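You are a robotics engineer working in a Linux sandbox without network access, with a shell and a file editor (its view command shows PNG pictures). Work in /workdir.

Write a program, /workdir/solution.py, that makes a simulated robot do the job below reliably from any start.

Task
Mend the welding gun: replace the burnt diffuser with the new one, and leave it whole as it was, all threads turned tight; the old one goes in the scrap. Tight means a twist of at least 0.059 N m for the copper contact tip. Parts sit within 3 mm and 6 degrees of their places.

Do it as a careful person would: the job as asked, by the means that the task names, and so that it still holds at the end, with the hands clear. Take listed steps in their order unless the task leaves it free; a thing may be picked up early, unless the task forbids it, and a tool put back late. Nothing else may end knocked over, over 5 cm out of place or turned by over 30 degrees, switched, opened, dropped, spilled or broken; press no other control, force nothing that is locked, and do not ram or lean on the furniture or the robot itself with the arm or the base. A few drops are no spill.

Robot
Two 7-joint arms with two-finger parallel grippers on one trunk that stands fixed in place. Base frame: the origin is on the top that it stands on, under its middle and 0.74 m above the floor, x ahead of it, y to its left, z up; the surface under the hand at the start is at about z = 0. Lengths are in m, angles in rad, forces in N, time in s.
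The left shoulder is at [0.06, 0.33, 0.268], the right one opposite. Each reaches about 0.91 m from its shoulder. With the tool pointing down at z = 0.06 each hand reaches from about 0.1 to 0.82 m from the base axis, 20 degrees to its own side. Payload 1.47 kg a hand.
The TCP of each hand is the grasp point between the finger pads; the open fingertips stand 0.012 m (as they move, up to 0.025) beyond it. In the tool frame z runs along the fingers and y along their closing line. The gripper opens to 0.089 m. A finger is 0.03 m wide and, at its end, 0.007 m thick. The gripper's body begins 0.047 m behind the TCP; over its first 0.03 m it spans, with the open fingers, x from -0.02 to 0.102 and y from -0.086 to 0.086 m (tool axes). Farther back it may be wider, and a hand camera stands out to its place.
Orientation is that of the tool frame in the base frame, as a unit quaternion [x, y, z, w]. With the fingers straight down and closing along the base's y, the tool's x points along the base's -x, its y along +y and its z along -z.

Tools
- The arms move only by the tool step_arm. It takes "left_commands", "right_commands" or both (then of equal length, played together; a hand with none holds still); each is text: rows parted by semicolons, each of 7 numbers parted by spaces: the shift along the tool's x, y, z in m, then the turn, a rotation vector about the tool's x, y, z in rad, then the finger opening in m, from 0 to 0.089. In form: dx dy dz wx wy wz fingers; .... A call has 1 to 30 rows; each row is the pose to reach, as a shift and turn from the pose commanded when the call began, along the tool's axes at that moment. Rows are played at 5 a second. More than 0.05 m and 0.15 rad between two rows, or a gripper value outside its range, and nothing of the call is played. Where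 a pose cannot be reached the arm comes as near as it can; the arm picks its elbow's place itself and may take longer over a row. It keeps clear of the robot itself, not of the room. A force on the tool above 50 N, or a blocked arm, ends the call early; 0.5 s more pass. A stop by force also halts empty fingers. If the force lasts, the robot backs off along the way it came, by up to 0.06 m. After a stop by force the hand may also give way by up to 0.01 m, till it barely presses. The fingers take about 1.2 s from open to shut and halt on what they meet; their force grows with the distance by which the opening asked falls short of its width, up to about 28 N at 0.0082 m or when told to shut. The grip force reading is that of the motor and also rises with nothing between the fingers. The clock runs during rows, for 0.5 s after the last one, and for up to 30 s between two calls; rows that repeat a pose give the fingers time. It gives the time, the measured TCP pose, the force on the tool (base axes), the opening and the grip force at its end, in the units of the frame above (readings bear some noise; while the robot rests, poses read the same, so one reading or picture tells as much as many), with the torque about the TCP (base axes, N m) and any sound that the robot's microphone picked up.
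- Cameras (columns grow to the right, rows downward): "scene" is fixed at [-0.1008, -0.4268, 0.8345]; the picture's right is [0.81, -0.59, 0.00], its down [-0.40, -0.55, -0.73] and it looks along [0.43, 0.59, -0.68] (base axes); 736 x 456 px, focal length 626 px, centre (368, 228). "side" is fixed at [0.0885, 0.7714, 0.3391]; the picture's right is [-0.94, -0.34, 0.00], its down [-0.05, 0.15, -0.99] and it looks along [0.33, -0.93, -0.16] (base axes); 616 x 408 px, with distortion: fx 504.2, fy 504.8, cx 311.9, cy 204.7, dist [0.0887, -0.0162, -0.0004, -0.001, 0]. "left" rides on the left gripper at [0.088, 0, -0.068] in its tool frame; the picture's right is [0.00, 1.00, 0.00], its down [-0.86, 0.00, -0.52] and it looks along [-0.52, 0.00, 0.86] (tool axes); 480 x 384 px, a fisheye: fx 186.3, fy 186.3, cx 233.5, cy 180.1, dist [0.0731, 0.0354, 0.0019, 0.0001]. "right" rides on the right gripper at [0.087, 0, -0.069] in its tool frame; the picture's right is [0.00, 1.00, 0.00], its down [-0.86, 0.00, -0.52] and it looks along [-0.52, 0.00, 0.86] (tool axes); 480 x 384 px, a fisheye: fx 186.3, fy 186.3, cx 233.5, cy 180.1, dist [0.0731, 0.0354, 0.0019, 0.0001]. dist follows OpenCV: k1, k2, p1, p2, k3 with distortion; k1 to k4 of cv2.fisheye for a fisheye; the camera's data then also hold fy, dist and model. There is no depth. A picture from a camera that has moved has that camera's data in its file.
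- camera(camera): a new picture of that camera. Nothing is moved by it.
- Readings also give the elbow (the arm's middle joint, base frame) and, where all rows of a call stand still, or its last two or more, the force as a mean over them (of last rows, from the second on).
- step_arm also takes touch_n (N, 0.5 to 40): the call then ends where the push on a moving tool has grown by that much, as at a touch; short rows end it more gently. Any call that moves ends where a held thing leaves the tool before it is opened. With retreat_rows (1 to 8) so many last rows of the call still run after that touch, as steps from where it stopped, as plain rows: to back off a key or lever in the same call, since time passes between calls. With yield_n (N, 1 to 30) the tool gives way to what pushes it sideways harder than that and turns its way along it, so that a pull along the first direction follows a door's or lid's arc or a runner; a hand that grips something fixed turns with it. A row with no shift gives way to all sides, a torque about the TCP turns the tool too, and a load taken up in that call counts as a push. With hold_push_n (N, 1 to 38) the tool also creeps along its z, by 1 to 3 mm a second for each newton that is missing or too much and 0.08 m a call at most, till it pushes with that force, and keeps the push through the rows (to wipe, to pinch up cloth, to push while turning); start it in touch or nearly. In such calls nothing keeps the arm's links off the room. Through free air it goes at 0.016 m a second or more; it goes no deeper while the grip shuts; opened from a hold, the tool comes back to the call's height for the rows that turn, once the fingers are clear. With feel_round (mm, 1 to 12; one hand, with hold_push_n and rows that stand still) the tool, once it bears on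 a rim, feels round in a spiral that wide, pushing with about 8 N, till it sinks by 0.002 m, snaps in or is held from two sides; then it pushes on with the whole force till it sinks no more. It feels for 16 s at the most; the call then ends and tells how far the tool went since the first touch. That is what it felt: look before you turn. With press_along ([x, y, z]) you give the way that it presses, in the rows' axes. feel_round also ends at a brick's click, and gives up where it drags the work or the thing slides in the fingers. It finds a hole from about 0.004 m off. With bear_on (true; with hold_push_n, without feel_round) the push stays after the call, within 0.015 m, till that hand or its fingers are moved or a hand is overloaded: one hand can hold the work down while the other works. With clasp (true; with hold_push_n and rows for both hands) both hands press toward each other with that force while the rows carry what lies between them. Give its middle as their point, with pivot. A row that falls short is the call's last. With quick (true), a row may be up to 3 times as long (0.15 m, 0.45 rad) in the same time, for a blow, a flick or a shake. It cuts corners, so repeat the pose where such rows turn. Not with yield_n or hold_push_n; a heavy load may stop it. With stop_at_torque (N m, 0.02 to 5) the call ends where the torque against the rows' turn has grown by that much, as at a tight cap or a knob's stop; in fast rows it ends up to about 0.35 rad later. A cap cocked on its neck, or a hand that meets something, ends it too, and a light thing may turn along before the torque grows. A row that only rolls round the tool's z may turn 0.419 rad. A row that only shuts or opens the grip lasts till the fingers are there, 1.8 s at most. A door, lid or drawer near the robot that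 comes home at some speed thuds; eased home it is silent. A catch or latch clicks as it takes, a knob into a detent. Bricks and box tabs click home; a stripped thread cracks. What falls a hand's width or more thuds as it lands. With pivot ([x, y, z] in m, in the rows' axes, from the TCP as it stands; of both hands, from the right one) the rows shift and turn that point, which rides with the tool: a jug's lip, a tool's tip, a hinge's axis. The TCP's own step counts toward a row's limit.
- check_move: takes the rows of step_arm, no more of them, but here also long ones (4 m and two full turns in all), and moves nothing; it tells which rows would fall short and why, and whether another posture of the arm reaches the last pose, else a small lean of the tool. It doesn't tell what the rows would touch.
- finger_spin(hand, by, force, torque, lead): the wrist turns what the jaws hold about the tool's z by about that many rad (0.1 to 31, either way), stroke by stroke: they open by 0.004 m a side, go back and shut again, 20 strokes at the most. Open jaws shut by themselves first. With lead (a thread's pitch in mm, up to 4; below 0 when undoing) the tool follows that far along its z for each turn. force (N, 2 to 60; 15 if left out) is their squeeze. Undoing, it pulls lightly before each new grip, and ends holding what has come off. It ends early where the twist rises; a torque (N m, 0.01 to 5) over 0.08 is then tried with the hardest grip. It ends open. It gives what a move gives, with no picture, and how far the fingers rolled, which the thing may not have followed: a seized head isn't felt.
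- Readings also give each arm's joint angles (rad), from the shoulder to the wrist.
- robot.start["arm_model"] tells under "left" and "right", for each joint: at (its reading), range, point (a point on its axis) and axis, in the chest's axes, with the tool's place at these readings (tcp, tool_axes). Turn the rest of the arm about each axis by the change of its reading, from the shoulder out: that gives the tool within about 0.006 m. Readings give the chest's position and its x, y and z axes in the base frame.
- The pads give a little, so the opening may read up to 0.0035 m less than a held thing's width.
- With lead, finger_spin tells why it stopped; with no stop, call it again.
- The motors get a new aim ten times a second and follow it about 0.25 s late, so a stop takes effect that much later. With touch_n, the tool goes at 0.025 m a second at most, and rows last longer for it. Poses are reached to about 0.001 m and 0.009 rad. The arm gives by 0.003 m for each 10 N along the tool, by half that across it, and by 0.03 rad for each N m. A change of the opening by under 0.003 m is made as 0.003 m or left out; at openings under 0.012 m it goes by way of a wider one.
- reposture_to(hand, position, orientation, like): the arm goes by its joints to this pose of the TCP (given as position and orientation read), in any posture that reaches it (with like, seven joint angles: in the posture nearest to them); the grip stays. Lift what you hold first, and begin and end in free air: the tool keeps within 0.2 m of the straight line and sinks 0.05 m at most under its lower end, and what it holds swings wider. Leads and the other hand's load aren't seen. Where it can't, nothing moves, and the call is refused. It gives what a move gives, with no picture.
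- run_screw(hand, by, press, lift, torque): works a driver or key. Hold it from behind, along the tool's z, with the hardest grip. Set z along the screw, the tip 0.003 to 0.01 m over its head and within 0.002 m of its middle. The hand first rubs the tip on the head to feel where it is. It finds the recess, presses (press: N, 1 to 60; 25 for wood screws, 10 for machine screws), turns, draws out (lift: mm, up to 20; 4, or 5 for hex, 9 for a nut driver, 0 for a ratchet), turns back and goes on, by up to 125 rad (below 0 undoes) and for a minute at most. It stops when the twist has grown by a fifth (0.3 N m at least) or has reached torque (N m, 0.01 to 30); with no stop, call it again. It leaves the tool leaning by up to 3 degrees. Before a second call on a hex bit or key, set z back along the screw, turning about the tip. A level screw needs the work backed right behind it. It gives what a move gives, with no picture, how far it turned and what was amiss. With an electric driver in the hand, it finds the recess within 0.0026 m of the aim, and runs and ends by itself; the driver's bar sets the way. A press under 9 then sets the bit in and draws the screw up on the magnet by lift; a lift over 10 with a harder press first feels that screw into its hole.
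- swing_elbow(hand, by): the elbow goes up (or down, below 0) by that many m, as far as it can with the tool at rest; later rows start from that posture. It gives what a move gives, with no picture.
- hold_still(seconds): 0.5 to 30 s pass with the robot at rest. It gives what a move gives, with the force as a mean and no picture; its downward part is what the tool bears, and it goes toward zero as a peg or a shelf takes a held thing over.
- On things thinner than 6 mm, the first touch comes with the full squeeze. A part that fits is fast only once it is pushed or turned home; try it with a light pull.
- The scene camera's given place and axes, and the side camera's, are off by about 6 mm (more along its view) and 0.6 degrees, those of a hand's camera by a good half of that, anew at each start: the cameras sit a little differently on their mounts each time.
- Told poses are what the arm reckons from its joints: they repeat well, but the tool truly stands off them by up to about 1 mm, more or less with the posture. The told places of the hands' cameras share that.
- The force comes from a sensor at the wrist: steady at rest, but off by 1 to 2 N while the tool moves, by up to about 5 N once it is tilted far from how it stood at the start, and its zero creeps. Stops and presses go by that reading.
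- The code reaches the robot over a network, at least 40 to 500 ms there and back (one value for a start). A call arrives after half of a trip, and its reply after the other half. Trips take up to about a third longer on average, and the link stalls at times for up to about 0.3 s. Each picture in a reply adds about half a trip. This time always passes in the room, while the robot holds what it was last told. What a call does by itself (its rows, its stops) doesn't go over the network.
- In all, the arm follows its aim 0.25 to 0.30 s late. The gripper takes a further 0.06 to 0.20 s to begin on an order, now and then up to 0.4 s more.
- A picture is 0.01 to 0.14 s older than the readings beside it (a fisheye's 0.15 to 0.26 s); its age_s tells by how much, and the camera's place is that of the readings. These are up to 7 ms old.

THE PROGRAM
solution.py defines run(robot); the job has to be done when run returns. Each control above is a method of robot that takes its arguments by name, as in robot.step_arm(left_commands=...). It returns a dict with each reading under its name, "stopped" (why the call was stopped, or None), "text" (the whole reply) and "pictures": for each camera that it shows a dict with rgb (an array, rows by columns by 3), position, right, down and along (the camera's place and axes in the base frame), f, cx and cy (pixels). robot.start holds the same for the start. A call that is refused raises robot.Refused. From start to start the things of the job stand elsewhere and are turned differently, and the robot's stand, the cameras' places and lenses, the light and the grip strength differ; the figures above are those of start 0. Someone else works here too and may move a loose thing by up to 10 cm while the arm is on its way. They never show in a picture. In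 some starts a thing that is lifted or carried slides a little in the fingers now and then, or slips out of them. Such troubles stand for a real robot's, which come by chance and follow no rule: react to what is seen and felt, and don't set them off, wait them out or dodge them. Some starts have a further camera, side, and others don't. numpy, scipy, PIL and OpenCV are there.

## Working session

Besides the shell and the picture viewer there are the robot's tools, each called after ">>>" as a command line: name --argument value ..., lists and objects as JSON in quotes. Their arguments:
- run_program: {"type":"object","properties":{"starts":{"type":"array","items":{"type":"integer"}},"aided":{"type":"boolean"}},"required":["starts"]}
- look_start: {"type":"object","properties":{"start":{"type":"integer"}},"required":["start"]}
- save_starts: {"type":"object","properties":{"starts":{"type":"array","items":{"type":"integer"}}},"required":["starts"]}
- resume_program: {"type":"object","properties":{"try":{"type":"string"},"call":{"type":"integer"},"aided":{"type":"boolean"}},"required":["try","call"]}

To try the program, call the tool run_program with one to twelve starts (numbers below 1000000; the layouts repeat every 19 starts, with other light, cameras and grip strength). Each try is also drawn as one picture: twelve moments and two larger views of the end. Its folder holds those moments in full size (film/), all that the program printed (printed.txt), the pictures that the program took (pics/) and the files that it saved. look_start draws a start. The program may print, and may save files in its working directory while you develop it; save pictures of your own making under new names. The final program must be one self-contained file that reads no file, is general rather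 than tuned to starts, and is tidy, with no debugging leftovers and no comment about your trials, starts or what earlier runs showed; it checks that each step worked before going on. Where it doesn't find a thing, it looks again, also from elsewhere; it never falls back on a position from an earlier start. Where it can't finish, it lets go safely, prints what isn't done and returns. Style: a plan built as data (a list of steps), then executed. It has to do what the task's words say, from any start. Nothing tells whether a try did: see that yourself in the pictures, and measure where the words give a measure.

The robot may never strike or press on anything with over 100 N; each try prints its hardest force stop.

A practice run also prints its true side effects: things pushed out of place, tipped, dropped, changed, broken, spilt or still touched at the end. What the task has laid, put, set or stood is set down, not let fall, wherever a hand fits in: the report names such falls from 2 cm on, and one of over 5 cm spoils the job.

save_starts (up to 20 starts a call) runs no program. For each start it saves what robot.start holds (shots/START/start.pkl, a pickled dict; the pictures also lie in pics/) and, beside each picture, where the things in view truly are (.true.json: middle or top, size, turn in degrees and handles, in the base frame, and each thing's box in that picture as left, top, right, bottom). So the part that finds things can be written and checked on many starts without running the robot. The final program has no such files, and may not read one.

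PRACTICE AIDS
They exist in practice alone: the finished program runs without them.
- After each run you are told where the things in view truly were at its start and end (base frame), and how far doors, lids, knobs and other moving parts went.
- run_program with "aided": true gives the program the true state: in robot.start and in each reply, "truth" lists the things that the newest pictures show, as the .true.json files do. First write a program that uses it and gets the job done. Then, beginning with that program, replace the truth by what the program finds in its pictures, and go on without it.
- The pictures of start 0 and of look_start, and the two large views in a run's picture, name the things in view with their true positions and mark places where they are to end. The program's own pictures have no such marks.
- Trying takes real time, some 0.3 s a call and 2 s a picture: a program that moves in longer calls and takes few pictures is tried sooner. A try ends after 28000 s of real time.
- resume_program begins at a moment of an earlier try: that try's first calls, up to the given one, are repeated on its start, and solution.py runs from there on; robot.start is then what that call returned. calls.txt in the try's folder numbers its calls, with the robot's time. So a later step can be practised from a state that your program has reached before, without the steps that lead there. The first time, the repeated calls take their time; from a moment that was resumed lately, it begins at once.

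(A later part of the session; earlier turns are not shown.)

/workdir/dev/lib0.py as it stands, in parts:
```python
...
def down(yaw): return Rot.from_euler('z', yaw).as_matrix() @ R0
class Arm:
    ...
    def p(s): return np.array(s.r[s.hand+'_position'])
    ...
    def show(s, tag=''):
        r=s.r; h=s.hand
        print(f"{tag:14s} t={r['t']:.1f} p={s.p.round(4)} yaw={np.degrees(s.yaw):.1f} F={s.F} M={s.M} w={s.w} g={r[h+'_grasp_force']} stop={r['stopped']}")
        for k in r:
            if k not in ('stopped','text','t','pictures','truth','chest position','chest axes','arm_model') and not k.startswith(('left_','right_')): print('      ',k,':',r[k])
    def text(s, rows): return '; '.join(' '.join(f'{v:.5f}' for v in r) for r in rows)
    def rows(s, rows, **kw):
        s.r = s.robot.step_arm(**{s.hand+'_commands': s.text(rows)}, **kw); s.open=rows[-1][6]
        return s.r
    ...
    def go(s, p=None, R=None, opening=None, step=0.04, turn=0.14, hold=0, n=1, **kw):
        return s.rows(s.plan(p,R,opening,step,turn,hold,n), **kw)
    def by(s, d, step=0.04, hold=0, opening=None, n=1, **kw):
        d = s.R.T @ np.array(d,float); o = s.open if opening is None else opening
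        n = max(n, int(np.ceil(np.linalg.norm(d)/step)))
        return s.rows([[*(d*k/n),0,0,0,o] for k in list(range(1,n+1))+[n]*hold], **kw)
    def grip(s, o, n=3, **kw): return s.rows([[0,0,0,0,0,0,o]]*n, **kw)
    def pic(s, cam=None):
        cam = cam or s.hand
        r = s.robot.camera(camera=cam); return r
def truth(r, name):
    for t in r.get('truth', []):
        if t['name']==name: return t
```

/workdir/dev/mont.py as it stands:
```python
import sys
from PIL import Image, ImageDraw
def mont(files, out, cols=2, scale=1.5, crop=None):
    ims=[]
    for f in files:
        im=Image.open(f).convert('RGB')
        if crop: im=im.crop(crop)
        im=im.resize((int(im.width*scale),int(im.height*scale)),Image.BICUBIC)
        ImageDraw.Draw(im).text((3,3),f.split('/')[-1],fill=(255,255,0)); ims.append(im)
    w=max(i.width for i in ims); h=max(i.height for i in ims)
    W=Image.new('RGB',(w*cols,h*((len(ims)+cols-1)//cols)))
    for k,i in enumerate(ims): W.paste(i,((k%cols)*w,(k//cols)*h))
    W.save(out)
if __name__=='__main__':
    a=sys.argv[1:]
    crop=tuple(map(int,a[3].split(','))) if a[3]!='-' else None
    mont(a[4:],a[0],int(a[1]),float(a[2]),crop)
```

View /workdir/view/a.png

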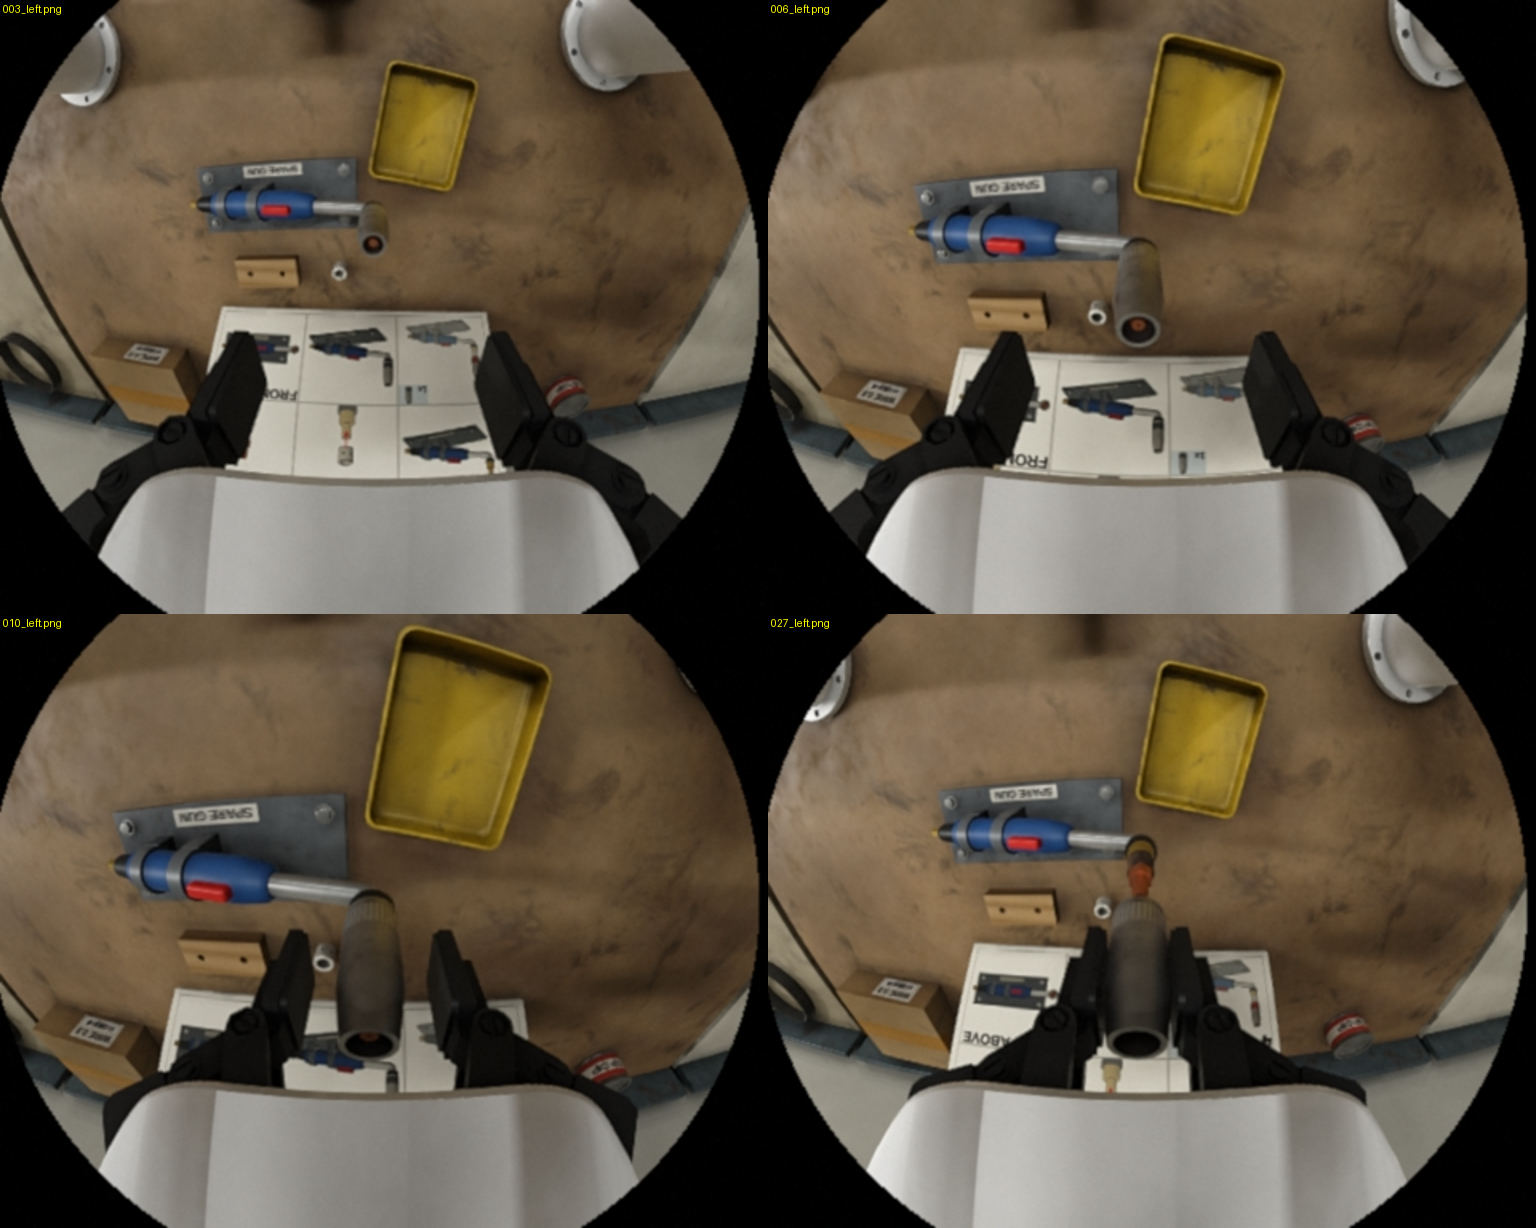

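View /workdir/view/b.png

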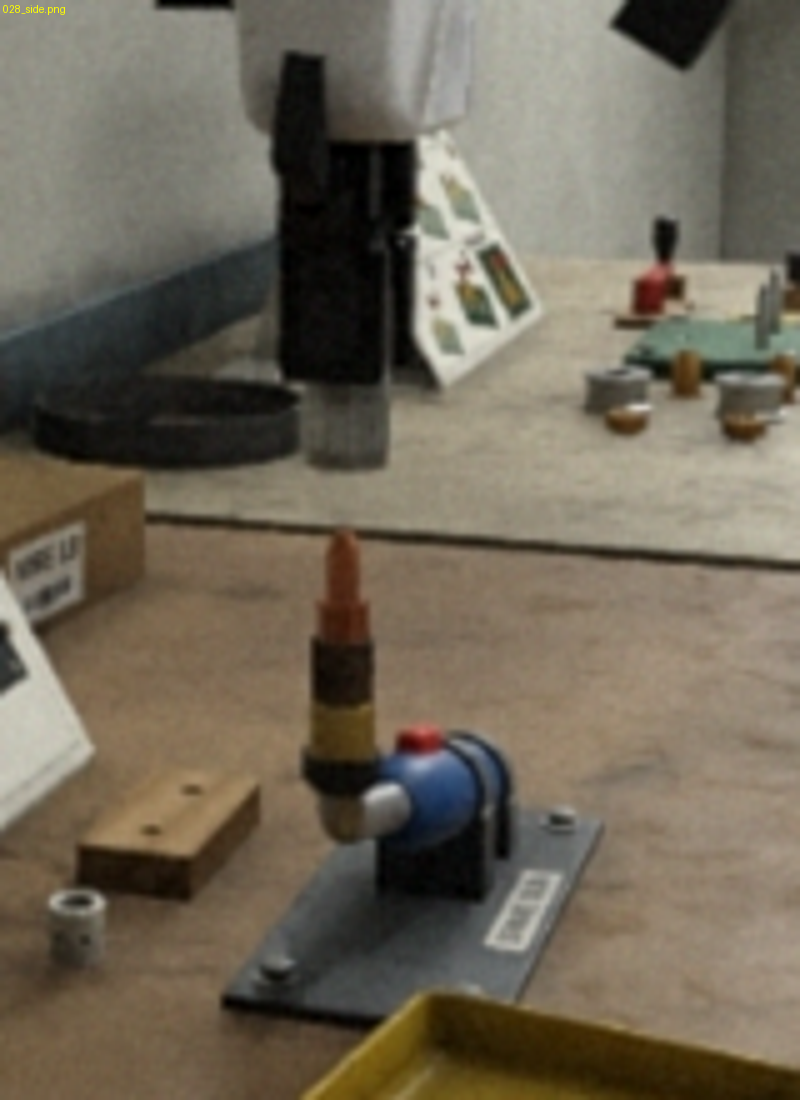

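```bash
cd /workdir; sed -i "s/not k.startswith(('left_','right_'))/not k.startswith(('left','right'))/" dev/lib0.py; cat > dev/e2.py <<'EOF'
def run(robot):
    L=Arm(robot,'left',0.0)
    L.r=robot.hold_still(seconds=0.5)
    g=np.array([.275,.05])
    L.go([0.33,0.22,0.24],down(0))
    L.go([0.33,0.22,0.062],down(0),hold=1); L.show('low')
    L.by([0,0,-0.02],step=0.002,touch_n=3); L.show('touch'); print(L.r['text'].split('\n')[:3])
    L.grip(0.045); L.show('open')
    L.by([0,0,0.18]); 
    L.go([g[0],g[1],0.24],down(0),opening=0.03)
    L.go([g[0],g[1],0.19],down(0),hold=1); L.pic()
    L.go([g[0],g[1],0.161],down(0),hold=2); L.show('at hex'); L.pic(); L.pic('side')
    L.grip(0.0); L.show('grip'); L.pic()
    for i in range(8):
        L.r=robot.finger_spin(hand='left',by=-6.28,lead=-1.0); L.show('spin')
        print([l for l in L.r['text'].split('\n') if not l.startswith(('left','right','chest'))])
        r=L.pic('side'); print(truth(r,'copper contact tip'))
        if L.r['left_grasp_force']>5: break
    L.pic()
EOF
cat dev/lib0.py dev/e2.py > solution.py
```

```text
(no output)
```

>>> resume_program --try "002_start0" --call 22 --aided true

```text
start 0: the program ran to its end; ended at 172 s after 23 calls; force stops 0; side effects: contact tip is still touched; picture: runs/003_start0/film.png
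truly, at the start (base frame, m): new diffuser middle [0.379, 0.004, 0.01], turned 100.0 degrees; copper contact tip middle [0.275, 0.05, 0.146], turned -90.0 degrees; gas nozzle middle [0.275, 0.05, 0.134], turned -90.0 degrees; scrap top [0.194, 0.104, 0.004], turned 170.0 degrees; tip rest middle [0.38, -0.1, 0.009], turned -90.0 degrees; leaflet middle [0.547, 0.015, 0.133], turned -91.0 degrees
truly, at the end (base frame, m): new diffuser middle [0.379, 0.004, 0.01], turned 100.0 degrees; copper contact tip middle [0.275, 0.05, 0.155], turned -89.0 degrees; gas nozzle middle [0.33, 0.219, 0.036], turned -91.0 degrees; burnt diffuser middle [0.275, 0.05, 0.124], turned -90.0 degrees; scrap top [0.194, 0.104, 0.004], turned 170.0 degrees; scrap tray middle [0.194, 0.104, 0.013], turned 170.0 degrees; tip rest middle [0.38, -0.1, 0.009], turned -90.0 degrees; leaflet middle [0.547, 0.015, 0.133], turned -91.0 degrees
h          t=32.3 p=[0.3304 0.2191 0.0523] yaw=-0.3 F=[ 0.  -0.2  0.5] M=[0.07 0.02 0.  ] w=0.026 g=27.7 stop=stopped in row 8 (left hand): the force on the tool changed by as much as was asked; the commanded pose now lies on the row's line, as far along as the tool got
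       stopped in row 8 (left hand) : the force on the tool changed by as much as was asked; the commanded pose now lies on the row's line, as far along as the tool got
['t: 32.3', 'left_position: [0.3304, 0.2191, 0.0523]', 'left_orientation: [0.003, 1.0, 0.001, -0.002]']
open           t=34.1 p=[0.3304 0.2191 0.0523] yaw=-0.3 F=[ 0.2 -0.3 -0.2] M=[0.05 0.02 0.  ] w=0.0456 g=0.1 stop=None
at hex         t=40.3 p=[0.275  0.0503 0.1614] yaw=0.2 F=[ 0.1  0.4 -0.4] M=[-0.06  0.    0.  ] w=0.0304 g=0.0 stop=None
grip           t=42.4 p=[0.275  0.0503 0.1614] yaw=0.2 F=[ 0.1 -0.2 -0.3] M=[-0.03 -0.01  0.01] w=0.0139 g=28.1 stop=None
spin           t=66.7 p=[0.2751 0.0503 0.1625] yaw=-179.9 F=[ 0.1  0.2 -0.4] M=[-0.03  0.02  0.  ] w=0.022 g=0.1 stop=None
       fingers rolled : -6.283
       strokes : 3
['t: 66.7', 'fingers rolled: -6.283', 'strokes: 3']
{'name': 'copper contact tip', 'centre': [0.275, 0.05, 0.147], 'size': [0.014, 0.016, 0.04], 'yaw': -90.0, 'tilt': 0, 'foot_top_z': [0.127, 0.167]}
spin           t=102.4 p=[0.2749 0.0502 0.1634] yaw=-179.7 F=[-0.4 -0.1 -0.2] M=[ 0.01 -0.05  0.  ] w=0.022 g=0.0 stop=None
       fingers rolled : -6.283
       strokes : 4
['t: 102.4', 'fingers rolled: -6.283', 'strokes: 4']
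{'name': 'copper contact tip', 'centre': [0.275, 0.05, 0.148], 'size': [0.014, 0.016, 0.04], 'yaw': -90.0, 'tilt': 0, 'foot_top_z': [0.128, 0.168]}
spin           t=137.8 p=[0.2744 0.0499 0.1647] yaw=-179.3 F=[ 0.  -0.2 -0.5] M=[0.04 0.   0.01] w=0.022 g=0.1 stop=None
       fingers rolled : -6.283
       strokes : 4
['t: 137.8', 'fingers rolled: -6.283', 'strokes: 4']
{'name': 'copper contact tip', 'centre': [0.275, 0.05, 0.149], 'size': [0.014, 0.016, 0.04], 'yaw': -90.0, 'tilt': 0, 'foot_top_z': [0.129, 0.169]}
spin           t=171.3 p=[0.2747 0.05   0.1702] yaw=-179.2 F=[ 0.   0.3 -0.6] M=[-0.05 -0.01  0.  ] w=0.0139 g=27.6 stop=it has come off its thread and is still held
       fingers rolled : -6.283
       strokes : 4
['t: 171.3', 'fingers rolled: -6.283', 'strokes: 4', 'stopped: it has come off its thread and is still held']
{'name': 'copper contact tip', 'centre': [0.275, 0.05, 0.155], 'size': [0.014, 0.016, 0.04], 'yaw': -89.0, 'tilt': 0, 'foot_top_z': [0.135, 0.175]}
```

```bash
cd /workdir; ls runs/003_start0/pics/*.png; cat runs/003_start0/calls.txt | tail -25; P=runs/003_start0/pics; python3 dev/mont.py view/a.png 2 3.2 130,120,350,320 $(ls $P/*_left.png | tail -4)
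```

```text
runs/003_start0/pics/038_left.png
runs/003_start0/pics/041_left.png
runs/003_start0/pics/042_side.png
runs/003_start0/pics/044_left.png
runs/003_start0/pics/047_side.png
runs/003_start0/pics/050_side.png
runs/003_start0/pics/053_side.png
runs/003_start0/pics/056_side.png
runs/003_start0/pics/057_left.png
21 22.8 s step_arm
22 25.4 s step_arm
23 26.5 s hold_still
24 28.3 s step_arm
25 30.2 s step_arm
26 32.3 s step_arm
27 34.1 s step_arm
28 35.8 s step_arm
29 37.6 s step_arm
30 38.8 s step_arm
31 38.9 s camera
32 40.3 s step_arm
33 40.4 s camera
34 40.5 s camera
35 42.4 s step_arm
36 42.5 s camera
37 66.7 s finger_spin
38 66.8 s camera
39 102.4 s finger_spin
40 102.5 s camera
41 137.8 s finger_spin
42 137.9 s camera
43 171.3 s finger_spin
44 171.4 s camera
45 171.6 s camera
```

View /workdir/view/a.png

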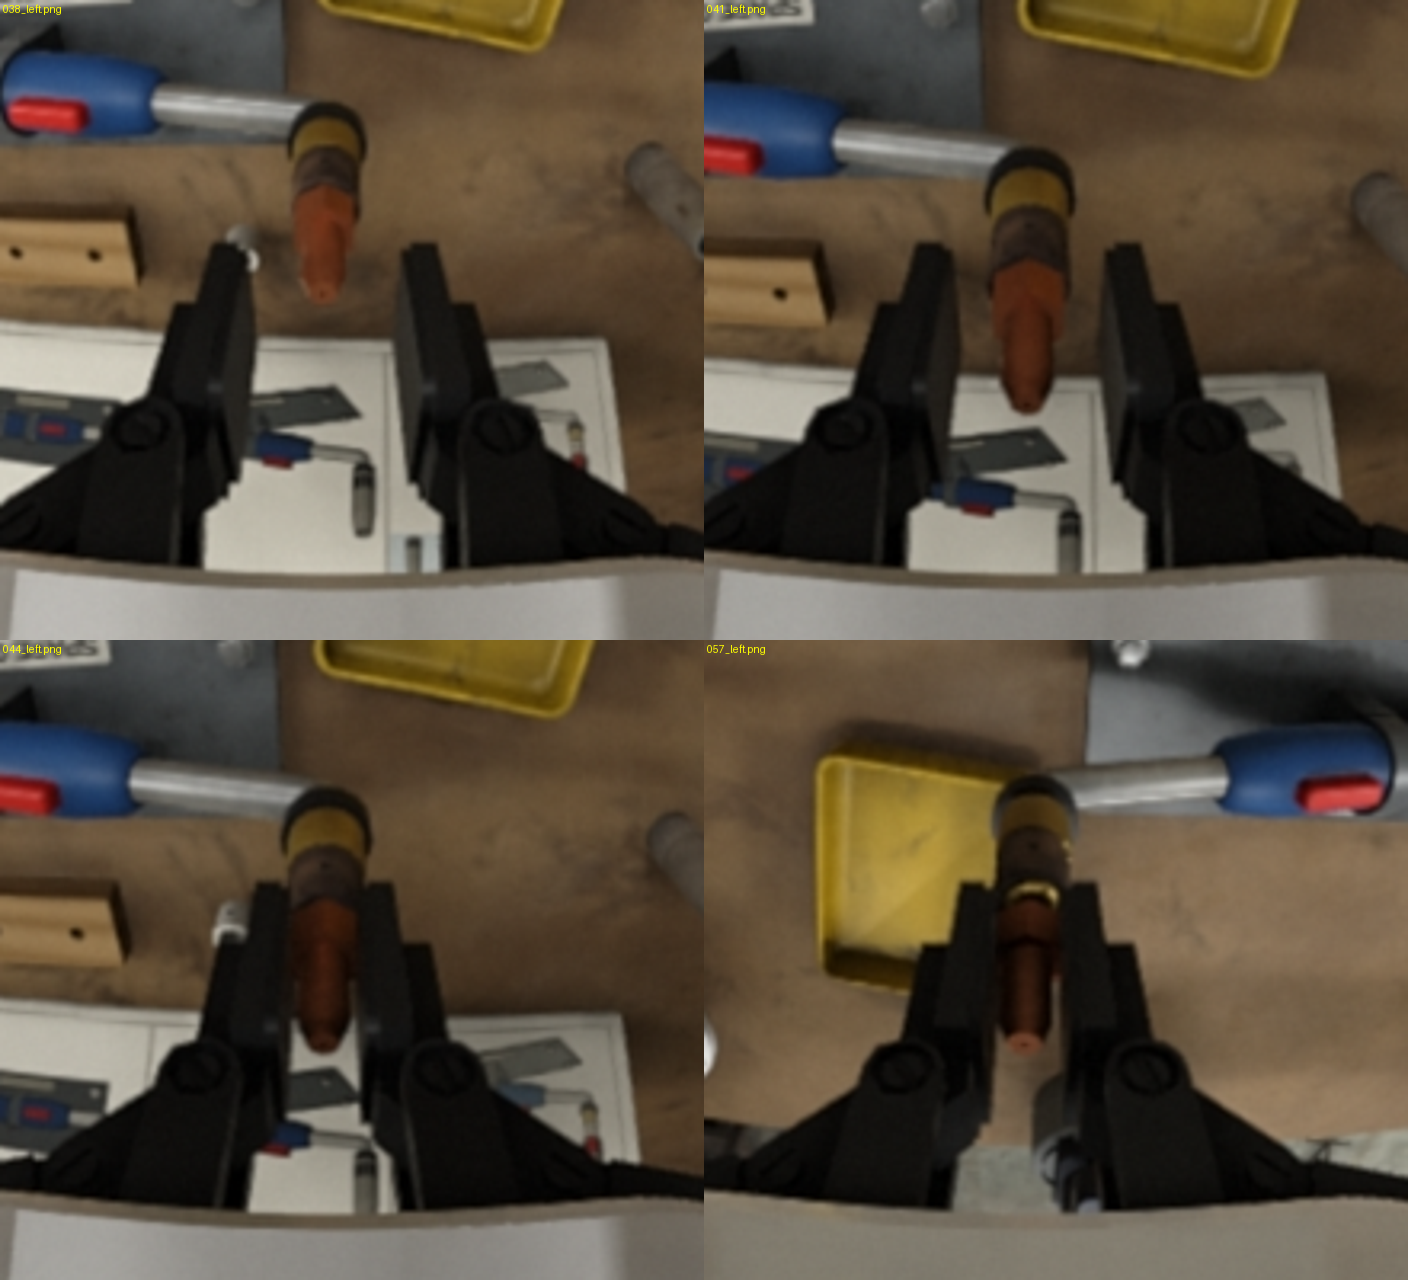

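```bash
cd /workdir; cat > dev/camlib.py <<'EOF'
import numpy as np, json, cv2
from PIL import Image
def load(path):
    c=json.load(open(path[:-4]+'.json'))
    for k in ('position','right','down','along','dist'):
        if k in c: c[k]=np.array(c[k])
    c['rgb']=np.array(Image.open(path).convert('RGB')); return c
def project(c,P):
    P=np.asarray(P,float); d=P-c['position']
    x,y,z=d@c['right'],d@c['down'],d@c['along']
    if c.get('model')=='fisheye':
        r=np.hypot(x,y)+1e-12; t=np.arctan2(r,z); k=c['dist']; t2=t*t
        s=t*(1+t2*(k[0]+t2*(k[1]+t2*(k[2]+t2*k[3]))))/r
        u,v=x*s,y*s
    else:
        u,v=x/z,y/z
        if 'dist' in c:
            k1,k2,p1,p2,k3=c['dist']; r2=u*u+v*v; s=1+r2*(k1+r2*(k2+r2*k3))
            u,v=u*s+2*p1*u*v+p2*(r2+2*u*u), v*s+p1*(r2+2*v*v)+2*p2*u*v
    return np.stack([c['cx']+c['f']*u,c['cy']+c.get('fy',c['f'])*v],-1)
def ortho(c,centre,half,z,res):
    n=int(2*half/res); a=(np.arange(n)-(n-1)/2)*res
    X,Y=np.meshgrid(centre[0]-a,centre[1]-a,indexing='ij')
    uv=project(c,np.stack([X,Y,np.full_like(X,z)],-1)).astype(np.float32)
    return cv2.remap(c['rgb'],uv[...,0],uv[...,1],cv2.INTER_CUBIC)
EOF
python3 -c "
import sys; sys.path.insert(0,'dev')
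from camlib import *
ims=[ortho(load(f),(0.38,-0.1),0.06,0.018,0.0002) for f in ['runs/002_start0/pics/010_left.png','runs/002_start0/pics/000_right.png']]
Image.fromarray(np.hstack(ims)).save('view/a.png')
"
```

```text
(no output)
```

View /workdir/view/a.png

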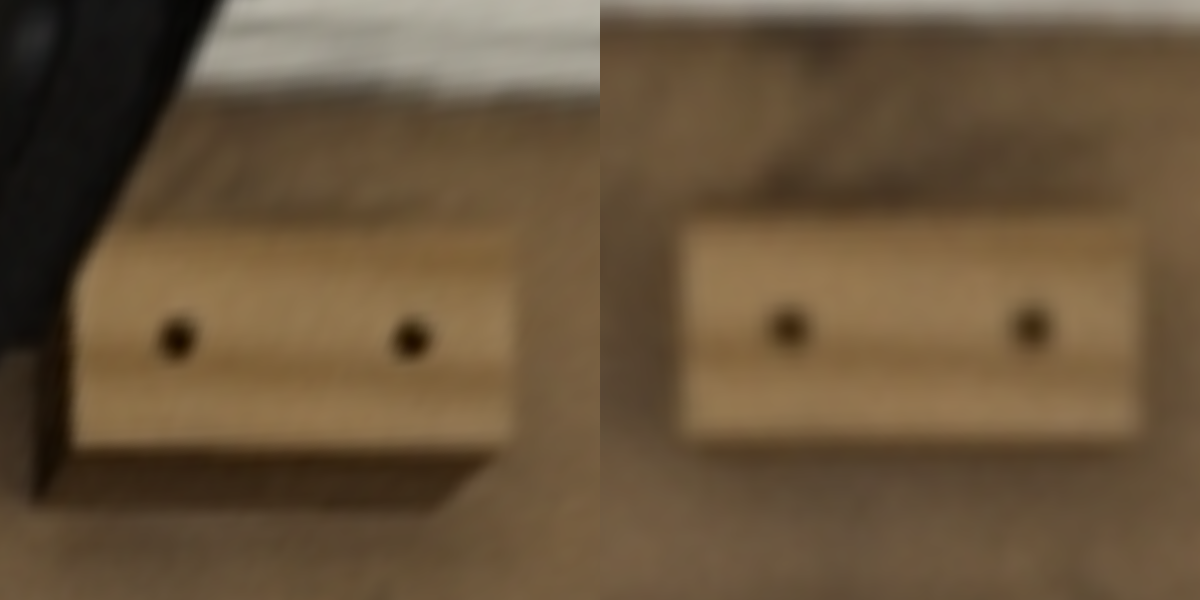

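```bash
cd /workdir; cat > dev/e3.py <<'EOF'
def note(L): print('    ',[l for l in L.r['text'].split('\n')[1:] if not l.startswith(('left','right','chest'))])
def exact(L,p,R,**kw):
    L.go(p,R,hold=1,**kw)
    if np.linalg.norm(L.p-p)>0.0004: L.go(p,R,hold=1)
def run(robot):
    L=Arm(robot,'left',0.0)
    L.r=robot.hold_still(seconds=0.5)
    g=np.array([.275,.05])
    L.by([0,0,0.03],step=0.01); L.pic('side')
    L.go([g[0],g[1],0.22],down(-np.pi/2)); L.show('a')
    print(L.r["left joints allow a turn about the tool's z of"])
EOF
cat > dev/e3.py <<'EOF'
def note(L): print('    ',[l for l in L.r['text'].split('\n')[1:] if not l.startswith(('left','right','chest'))])
def exact(L,p,R,**kw):
    L.go(p,R,hold=1,**kw)
    if np.linalg.norm(L.p-p)>0.0004: L.go(p,R,hold=1)
def run(robot):
    L=Arm(robot,'left',0.0)
    L.r=robot.hold_still(seconds=0.5)
    print(L.r['left_joint angles'])
    g=np.array([.275,.05])
    L.by([0,0,0.03],step=0.01); L.pic('side')
    L.go([g[0],g[1],0.22],down(np.pi/2)); L.show('a')
    L.go([0.38,-0.076,0.22],down(0)); L.show('a')
    exact(L,[0.38,-0.076,0.06],down(0)); L.show('over rest'); L.pic()
    L.by([0,0,-0.02],step=0.002,touch_n=3); L.show('touch'); 
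    L.grip(0.03); L.by([0,0,0.04]); print(truth(L.pic(),'copper contact tip'))
    L.by([0,0,0.13]); L.go([g[0],g[1],0.2],down(0),opening=0.035)
    exact(L,[g[0],g[1],0.17],down(0)); L.pic()
    exact(L,[g[0],g[1],0.143],down(0)); L.grip(0); L.show('old')
    for i in range(4):
        L.by([0,0,0.002],hold=2); L.show('pull')
    L.by([0,0,0.03],step=0.005); L.show('up'); L.pic(); L.pic('side')
    L.by([0,0,0.03]); L.go([0.194,0.104,0.21],down(0)); L.go([0.194,0.104,0.045],down(0))
    L.by([0,0,-0.02],step=0.002,touch_n=3); L.show('touch'); 
    L.grip(0.035); L.by([0,0,0.18]); print(truth(L.pic(),'burnt diffuser'))
    L.go([g[0],g[1],0.2],down(0)); exact(L,[g[0],g[1],0.165],down(0)); L.pic(); L.by([0,0,0.04])
    L.go([0.379,0.004,0.2],down(0),opening=0.04); L.go([0.379,0.004,0.08],down(0),hold=1); L.pic()
    exact(L,[0.379,0.004,0.029],down(0)); L.pic(); L.grip(0); L.show('new')
    L.by([0,0,0.16]); L.go([g[0],g[1],0.19],down(0)); exact(L,[g[0],g[1],0.17],down(0)); L.pic()
    L.by([0,0,-0.035],step=0.002,touch_n=3); L.show('touch'); L.pic('side')
    print(truth(L.pic(),'new diffuser'))
EOF
cat dev/lib0.py dev/e3.py > solution.py
```

```text
(no output)
```

>>> resume_program --try "003_start0" --call 43 --aided true

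```text
start 0: the program ran to its end; ended at 236 s after 54 calls; force stops 0; side effects: diffuser new is still touched; picture: runs/004_start0/film.png
truly, at the start (base frame, m): new diffuser middle [0.379, 0.004, 0.01], turned 100.0 degrees; copper contact tip middle [0.275, 0.05, 0.146], turned -90.0 degrees; gas nozzle middle [0.275, 0.05, 0.134], turned -90.0 degrees; scrap top [0.194, 0.104, 0.004], turned 170.0 degrees; tip rest middle [0.38, -0.1, 0.009], turned -90.0 degrees; leaflet middle [0.547, 0.015, 0.133], turned -91.0 degrees
truly, at the end (base frame, m): new diffuser middle [0.276, 0.05, 0.144], turned 100.0 degrees; copper contact tip middle [0.381, -0.076, 0.03], turned 90.0 degrees; gas nozzle middle [0.33, 0.219, 0.036], turned -91.0 degrees; burnt diffuser middle [0.193, 0.103, 0.014], turned -90.0 degrees; scrap top [0.194, 0.104, 0.004], turned 170.0 degrees; scrap tray middle [0.194, 0.104, 0.013], turned 170.0 degrees; tip rest middle [0.38, -0.1, 0.009], turned -90.0 degrees; leaflet middle [0.547, 0.015, 0.133], turned -91.0 degrees
ft hand): the force on the tool changed by as much as was asked; the commanded pose now lies on the row's line, as far along as the tool got
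       stopped in row 10 (left hand) : the force on the tool changed by as much as was asked; the commanded pose now lies on the row's line, as far along as the tool got
{'name': 'copper contact tip', 'centre': [0.381, -0.076, 0.03], 'size': [0.014, 0.016, 0.04], 'yaw': 90.0, 'tilt': 0, 'foot_top_z': [0.01, 0.05]}
old            t=198.3 p=[0.2751 0.0497 0.1428] yaw=0.0 F=[-0.4  0.8  0. ] M=[-0.04 -0.05  0.  ] w=0.0189 g=27.9 stop=None
pull           t=199.5 p=[0.2752 0.0497 0.1448] yaw=0.0 F=[-0.4  0.5 -0.3] M=[-0.05 -0.06  0.  ] w=0.0189 g=27.5 stop=None
pull           t=200.8 p=[0.2752 0.0496 0.1467] yaw=0.0 F=[-0.3  0.7 -0.1] M=[-0.08 -0.03  0.  ] w=0.0189 g=27.8 stop=None
pull           t=202.0 p=[0.2751 0.0498 0.149 ] yaw=0.0 F=[-0.5  0.1 -0.4] M=[-0.02 -0.08  0.  ] w=0.0189 g=28.6 stop=None
pull           t=203.3 p=[0.275  0.0498 0.1507] yaw=0.0 F=[-0.4  0.4 -0.3] M=[-0.06 -0.06 -0.01] w=0.0189 g=27.7 stop=None
up             t=205.3 p=[0.2746 0.0497 0.1807] yaw=0.0 F=[-0.2  0.  -0.5] M=[-0.01 -0.03  0.  ] w=0.0189 g=27.9 stop=None
touch          t=211.8 p=[0.1935 0.1031 0.0327] yaw=-0.0 F=[-1.5  2.   5.1] M=[-0.04  0.02  0.  ] w=0.0189 g=27.5 stop=stopped in row 9 (left hand): the force on the tool changed by as much as was asked; the commanded pose now lies on the row's line, as far along as the tool got
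       stopped in row 9 (left hand) : the force on the tool changed by as much as was asked; the commanded pose now lies on the row's line, as far along as the tool got
{'name': 'burnt diffuser', 'centre': [0.193, 0.103, 0.014], 'size': [0.019, 0.019, 0.02], 'yaw': -90.0, 'tilt': 0, 'foot_top_z': [0.004, 0.024]}
new            t=228.6 p=[0.379  0.0044 0.0294] yaw=-0.0 F=[0.3 0.2 0. ] M=[-0.06  0.03 -0.01] w=0.0183 g=28.2 stop=None
touch          t=235.6 p=[0.2757 0.0496 0.1635] yaw=0.1 F=[-0.1  0.7  0.6] M=[-0.09  0.   -0.01] w=0.0183 g=28.1 stop=stopped in row 6 (left hand): the force on the tool changed by as much as was asked; the commanded pose now lies on the row's line, as far along as the tool got
       stopped in row 6 (left hand) : the force on the tool changed by as much as was asked; the commanded pose now lies on the row's line, as far along as the tool got
{'name': 'new diffuser', 'centre': [0.276, 0.05, 0.144], 'size': [0.019, 0.019, 0.02], 'yaw': 100.0, 'tilt': 0, 'foot_top_z': [0.134, 0.154]}
```

```bash
cd /workdir; grep -v "stopped in row.*:.*:" runs/004_start0/printed.txt | cut -c1-150 | head -8; P=runs/004_start0/pics; ls $P/*.png; python3 dev/mont.py view/a.png 3 2.4 140,110,340,300 $(ls $P/*_left.png);  python3 dev/mont.py view/b.png 3 5 320,190,400,320 $(ls $P/*_side.png)
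```

```text
[0.356, -0.372, 0.552, 2.532, 0.211, 0.944, 0.764]
a              t=177.1 p=[0.2753 0.0506 0.2201] yaw=90.0 F=[-0.4 -0.2 -0.8] M=[ 0.02 -0.07 -0.01] w=0.0139 g=28.1 stop=None
a              t=180.2 p=[ 0.3801 -0.0765  0.2201] yaw=0.2 F=[-0.1  0.6 -0.4] M=[-0.09 -0.02 -0.01] w=0.0139 g=27.8 stop=None
over rest      t=183.1 p=[ 0.3803 -0.0766  0.0606] yaw=-0.2 F=[-0.5  0.  -0.5] M=[ 0.   -0.07 -0.01] w=0.0139 g=28.1 stop=None
touch          t=185.8 p=[ 0.3805 -0.0757  0.0466] yaw=-0.2 F=[ 0.1  0.4 -0.2] M=[-0.04  0.03  0.  ] w=0.0139 g=28.0 stop=stopped in row 10 (left hand
       stopped in row 10 (left hand) : the force on the tool changed by as much as was asked; the commanded pose now lies on the row's line, as far al
{'name': 'copper contact tip', 'centre': [0.381, -0.076, 0.03], 'size': [0.014, 0.016, 0.04], 'yaw': 90.0, 'tilt': 0, 'foot_top_z': [0.01, 0.05]}
old            t=198.3 p=[0.2751 0.0497 0.1428] yaw=0.0 F=[-0.4  0.8  0. ] M=[-0.04 -0.05  0.  ] w=0.0189 g=27.9 stop=None
runs/004_start0/pics/060_side.png
runs/004_start0/pics/066_left.png
runs/004_start0/pics/070_left.png
runs/004_start0/pics/076_left.png
runs/004_start0/pics/086_left.png
runs/004_start0/pics/087_side.png
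runs/004_start0/pics/095_left.png
runs/004_start0/pics/099_left.png
runs/004_start0/pics/103_left.png
runs/004_start0/pics/107_left.png
runs/004_start0/pics/113_left.png
runs/004_start0/pics/115_side.png
runs/004_start0/pics/116_left.png
```

View /workdir/view/a.png

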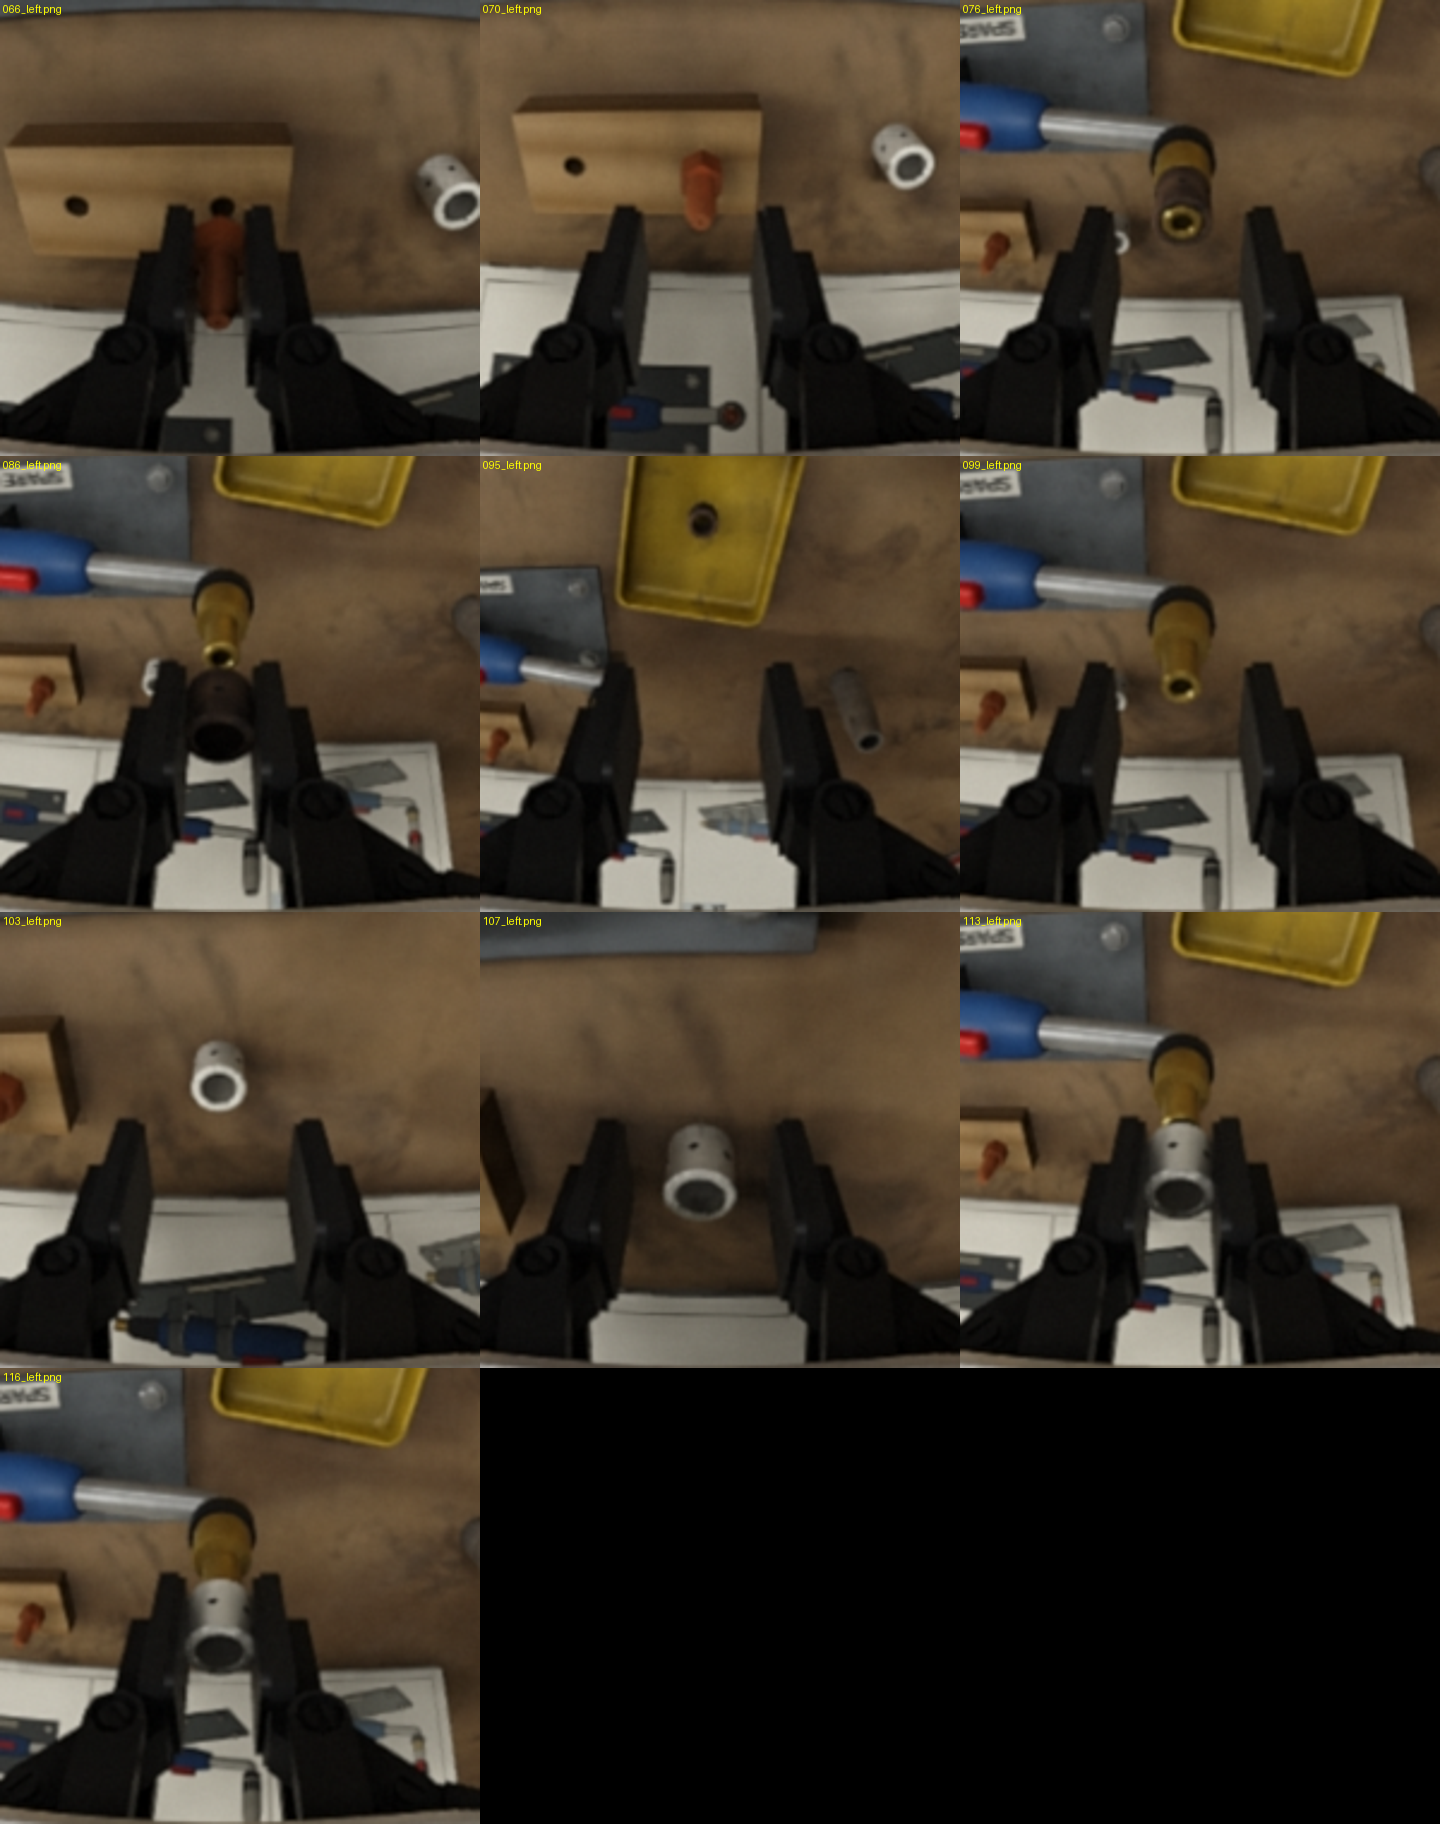

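View /workdir/view/b.png

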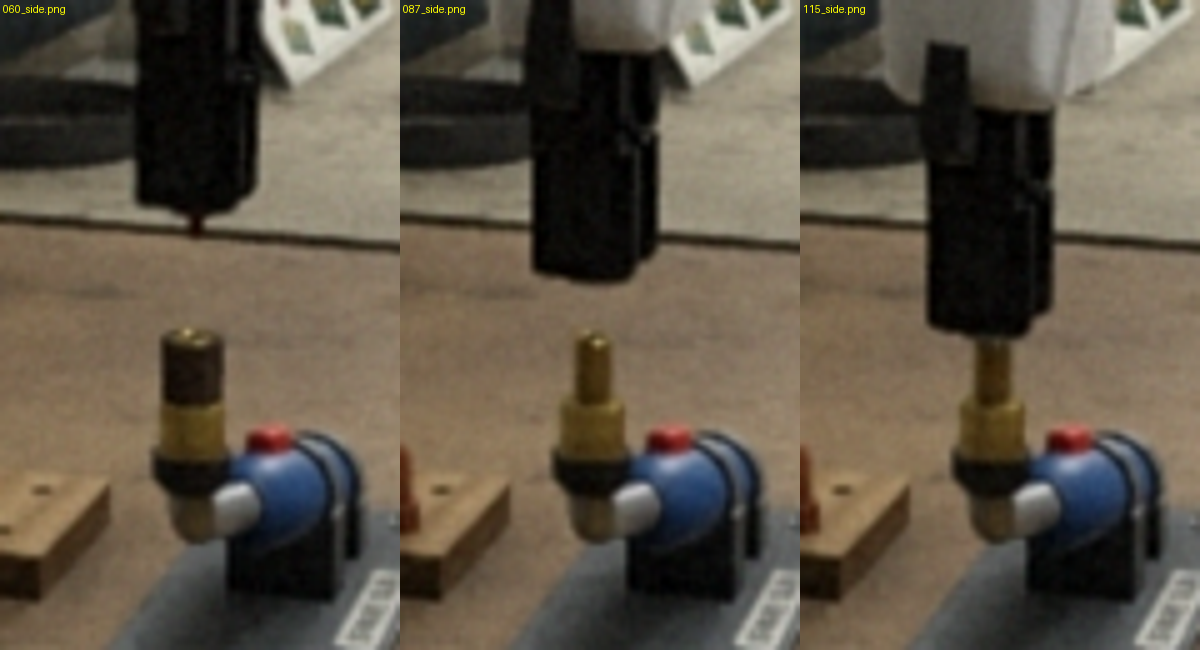

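```bash
cd /workdir; tail -4 runs/004_start0/calls.txt; python3 - <<'EOF'
s=open('/workdir/dev/lib0.py').read()
s=s.replace("stop={r['stopped']}","stop={(r['stopped'] or '')[:70]}").replace("not k.startswith(('left','right'))","not k.startswith(('left','right','stopped'))")
s+='''
def note(L): print('    ',[l for l in L.r['text'].split('\\n')[1:] if not l.startswith(('left','right','chest'))])
def exact(L,p,R,**kw):
    L.go(p,R,hold=1,**kw)
    for i in range(2):
        if np.linalg.norm(L.p-p)>0.0003: L.go(p,R,hold=1)
'''
open('/workdir/dev/lib0.py','w').write(s)
EOF
cat > dev/e4.py <<'EOF'
def run(robot):
    L=Arm(robot,'left',0.0)
    L.r=robot.hold_still(seconds=0.5)
    g=np.array([.275,.05])
    for dx,dy in [(0,0),(-.0005,0),(-.001,0),(-.0015,0),(0.0005,0),(0,.0005),(0,.001),(0,-.0005),(0,-.001)]:
        L.go([L.p[0],L.p[1],0.167],down(0),step=0.005)
        exact(L,[g[0]+dx,g[1]+dy,0.167],down(0)); p=L.p
        L.by([0,0,-0.012],step=0.001,touch_n=2.5); L.show(f'{(p[0]-g[0])*1e3:.1f},{(p[1]-g[1])*1e3:.1f}')
    L.go([L.p[0],L.p[1],0.167],down(0),step=0.005)
    exact(L,[g[0]+.002,g[1]+.0015,0.167],down(0))
    L.by([0,0,-0.012],step=0.001,touch_n=2.5); L.show('rim')
    L.rows([[0,0,0,0,0,0,0]]*3,hold_push_n=6,feel_round=5); L.show('feel'); note(L)
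    print(truth(L.pic(),'new diffuser'))
EOF
cat dev/lib0.py dev/e4.py > solution.py
```

```text
94 233.8 s camera
95 235.6 s step_arm
96 235.7 s camera
97 235.9 s camera
```

>>> resume_program --try "004_start0" --call 95 --aided true

```text
start 0: the program ran to its end; ended at 308 s after 52 calls; force stops 0; side effects: diffuser new is still touched; picture: runs/005_start0/film.png
truly, at the start (base frame, m): new diffuser middle [0.379, 0.004, 0.01], turned 100.0 degrees; copper contact tip middle [0.275, 0.05, 0.146], turned -90.0 degrees; gas nozzle middle [0.275, 0.05, 0.134], turned -90.0 degrees; scrap top [0.194, 0.104, 0.004], turned 170.0 degrees; tip rest middle [0.38, -0.1, 0.009], turned -90.0 degrees; leaflet middle [0.547, 0.015, 0.133], turned -91.0 degrees
truly, at the end (base frame, m): new diffuser middle [0.275, 0.05, 0.124], turned 101.0 degrees; copper contact tip middle [0.381, -0.076, 0.03], turned 90.0 degrees; gas nozzle middle [0.33, 0.219, 0.036], turned -91.0 degrees; burnt diffuser middle [0.194, 0.103, 0.014], turned -90.0 degrees; scrap top [0.194, 0.104, 0.004], turned 170.0 degrees; scrap tray middle [0.194, 0.104, 0.013], turned 170.0 degrees; tip rest middle [0.38, -0.1, 0.009], turned -90.0 degrees; leaflet middle [0.547, 0.015, 0.133], turned -91.0 degrees
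0.0,-0.1       t=244.2 p=[0.2747 0.0503 0.1547] yaw=0.0 F=[ 0.4  0.1 -0.2] M=[-0.01  0.06 -0.02] w=0.0183 g=27.8 stop=
-0.8,0.7       t=251.8 p=[0.2743 0.0503 0.1553] yaw=0.0 F=[-0.2  0.2 -0.8] M=[-0.03 -0.03  0.  ] w=0.0183 g=27.9 stop=
-0.1,-0.2      t=259.4 p=[0.2748 0.0497 0.1558] yaw=0.0 F=[ 0.2  0.5 -0.4] M=[-0.08  0.04  0.  ] w=0.0183 g=27.9 stop=
-1.2,0.1       t=265.8 p=[0.2736 0.0505 0.1622] yaw=0.0 F=[ 0.   0.3 -0.2] M=[-0.04 -0.01  0.  ] w=0.0183 g=27.5 stop=stopped in row 7 (left hand): the force on the tool changed by as much
0.6,0.0        t=271.0 p=[0.2757 0.0498 0.1624] yaw=0.0 F=[0.1 0.3 0.1] M=[-0.02  0.03  0.  ] w=0.0183 g=27.8 stop=stopped in row 8 (left hand): the force on the tool changed by as much
0.8,1.3        t=277.2 p=[0.2757 0.0508 0.1623] yaw=0.0 F=[0.  0.1 0.4] M=[-0.01  0.01 -0.01] w=0.0183 g=27.9 stop=stopped in row 8 (left hand): the force on the tool changed by as much
0.0,1.6        t=283.3 p=[0.2752 0.0512 0.1624] yaw=0.0 F=[-0.1  0.8  0.2] M=[-0.1   0.02 -0.01] w=0.0183 g=27.8 stop=stopped in row 8 (left hand): the force on the tool changed by as much
-0.2,-0.7      t=289.5 p=[0.275  0.0493 0.1622] yaw=0.0 F=[-0.2  0.   0.4] M=[ 0.01  0.   -0.02] w=0.0183 g=27.8 stop=stopped in row 8 (left hand): the force on the tool changed by as much
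-0.3,-1.2      t=295.9 p=[0.2751 0.0489 0.1623] yaw=-0.1 F=[0.2 0.1 0.2] M=[0.   0.03 0.  ] w=0.0183 g=28.0 stop=stopped in row 9 (left hand): the force on the tool changed by as much
rim            t=302.1 p=[0.2766 0.0508 0.1621] yaw=-0.1 F=[ 0.1 -0.2  0.4] M=[0. 0. 0.] w=0.0183 g=27.8 stop=stopped in row 8 (left hand): the force on the tool changed by as much
feel           t=307.9 p=[0.2749 0.0505 0.1421] yaw=0.0 F=[0.  0.3 0.4] M=[-0.03  0.04  0.  ] w=0.0183 g=27.6 stop=stopped in row 3 (left hand): it sank and bears again, or is held from
       the left tool went since the first touch : [-0.0021, -0.0001, -0.0202]
     ['the left tool went since the first touch: [-0.0021, -0.0001, -0.0202]', 'stopped in row 3 (left hand): it sank and bears again, or is held from two sides; the commanded pose is now the measured one']
{'name': 'new diffuser', 'centre': [0.275, 0.05, 0.124], 'size': [0.019, 0.019, 0.02], 'yaw': 101.0, 'tilt': 0, 'foot_top_z': [0.114, 0.134]}
```

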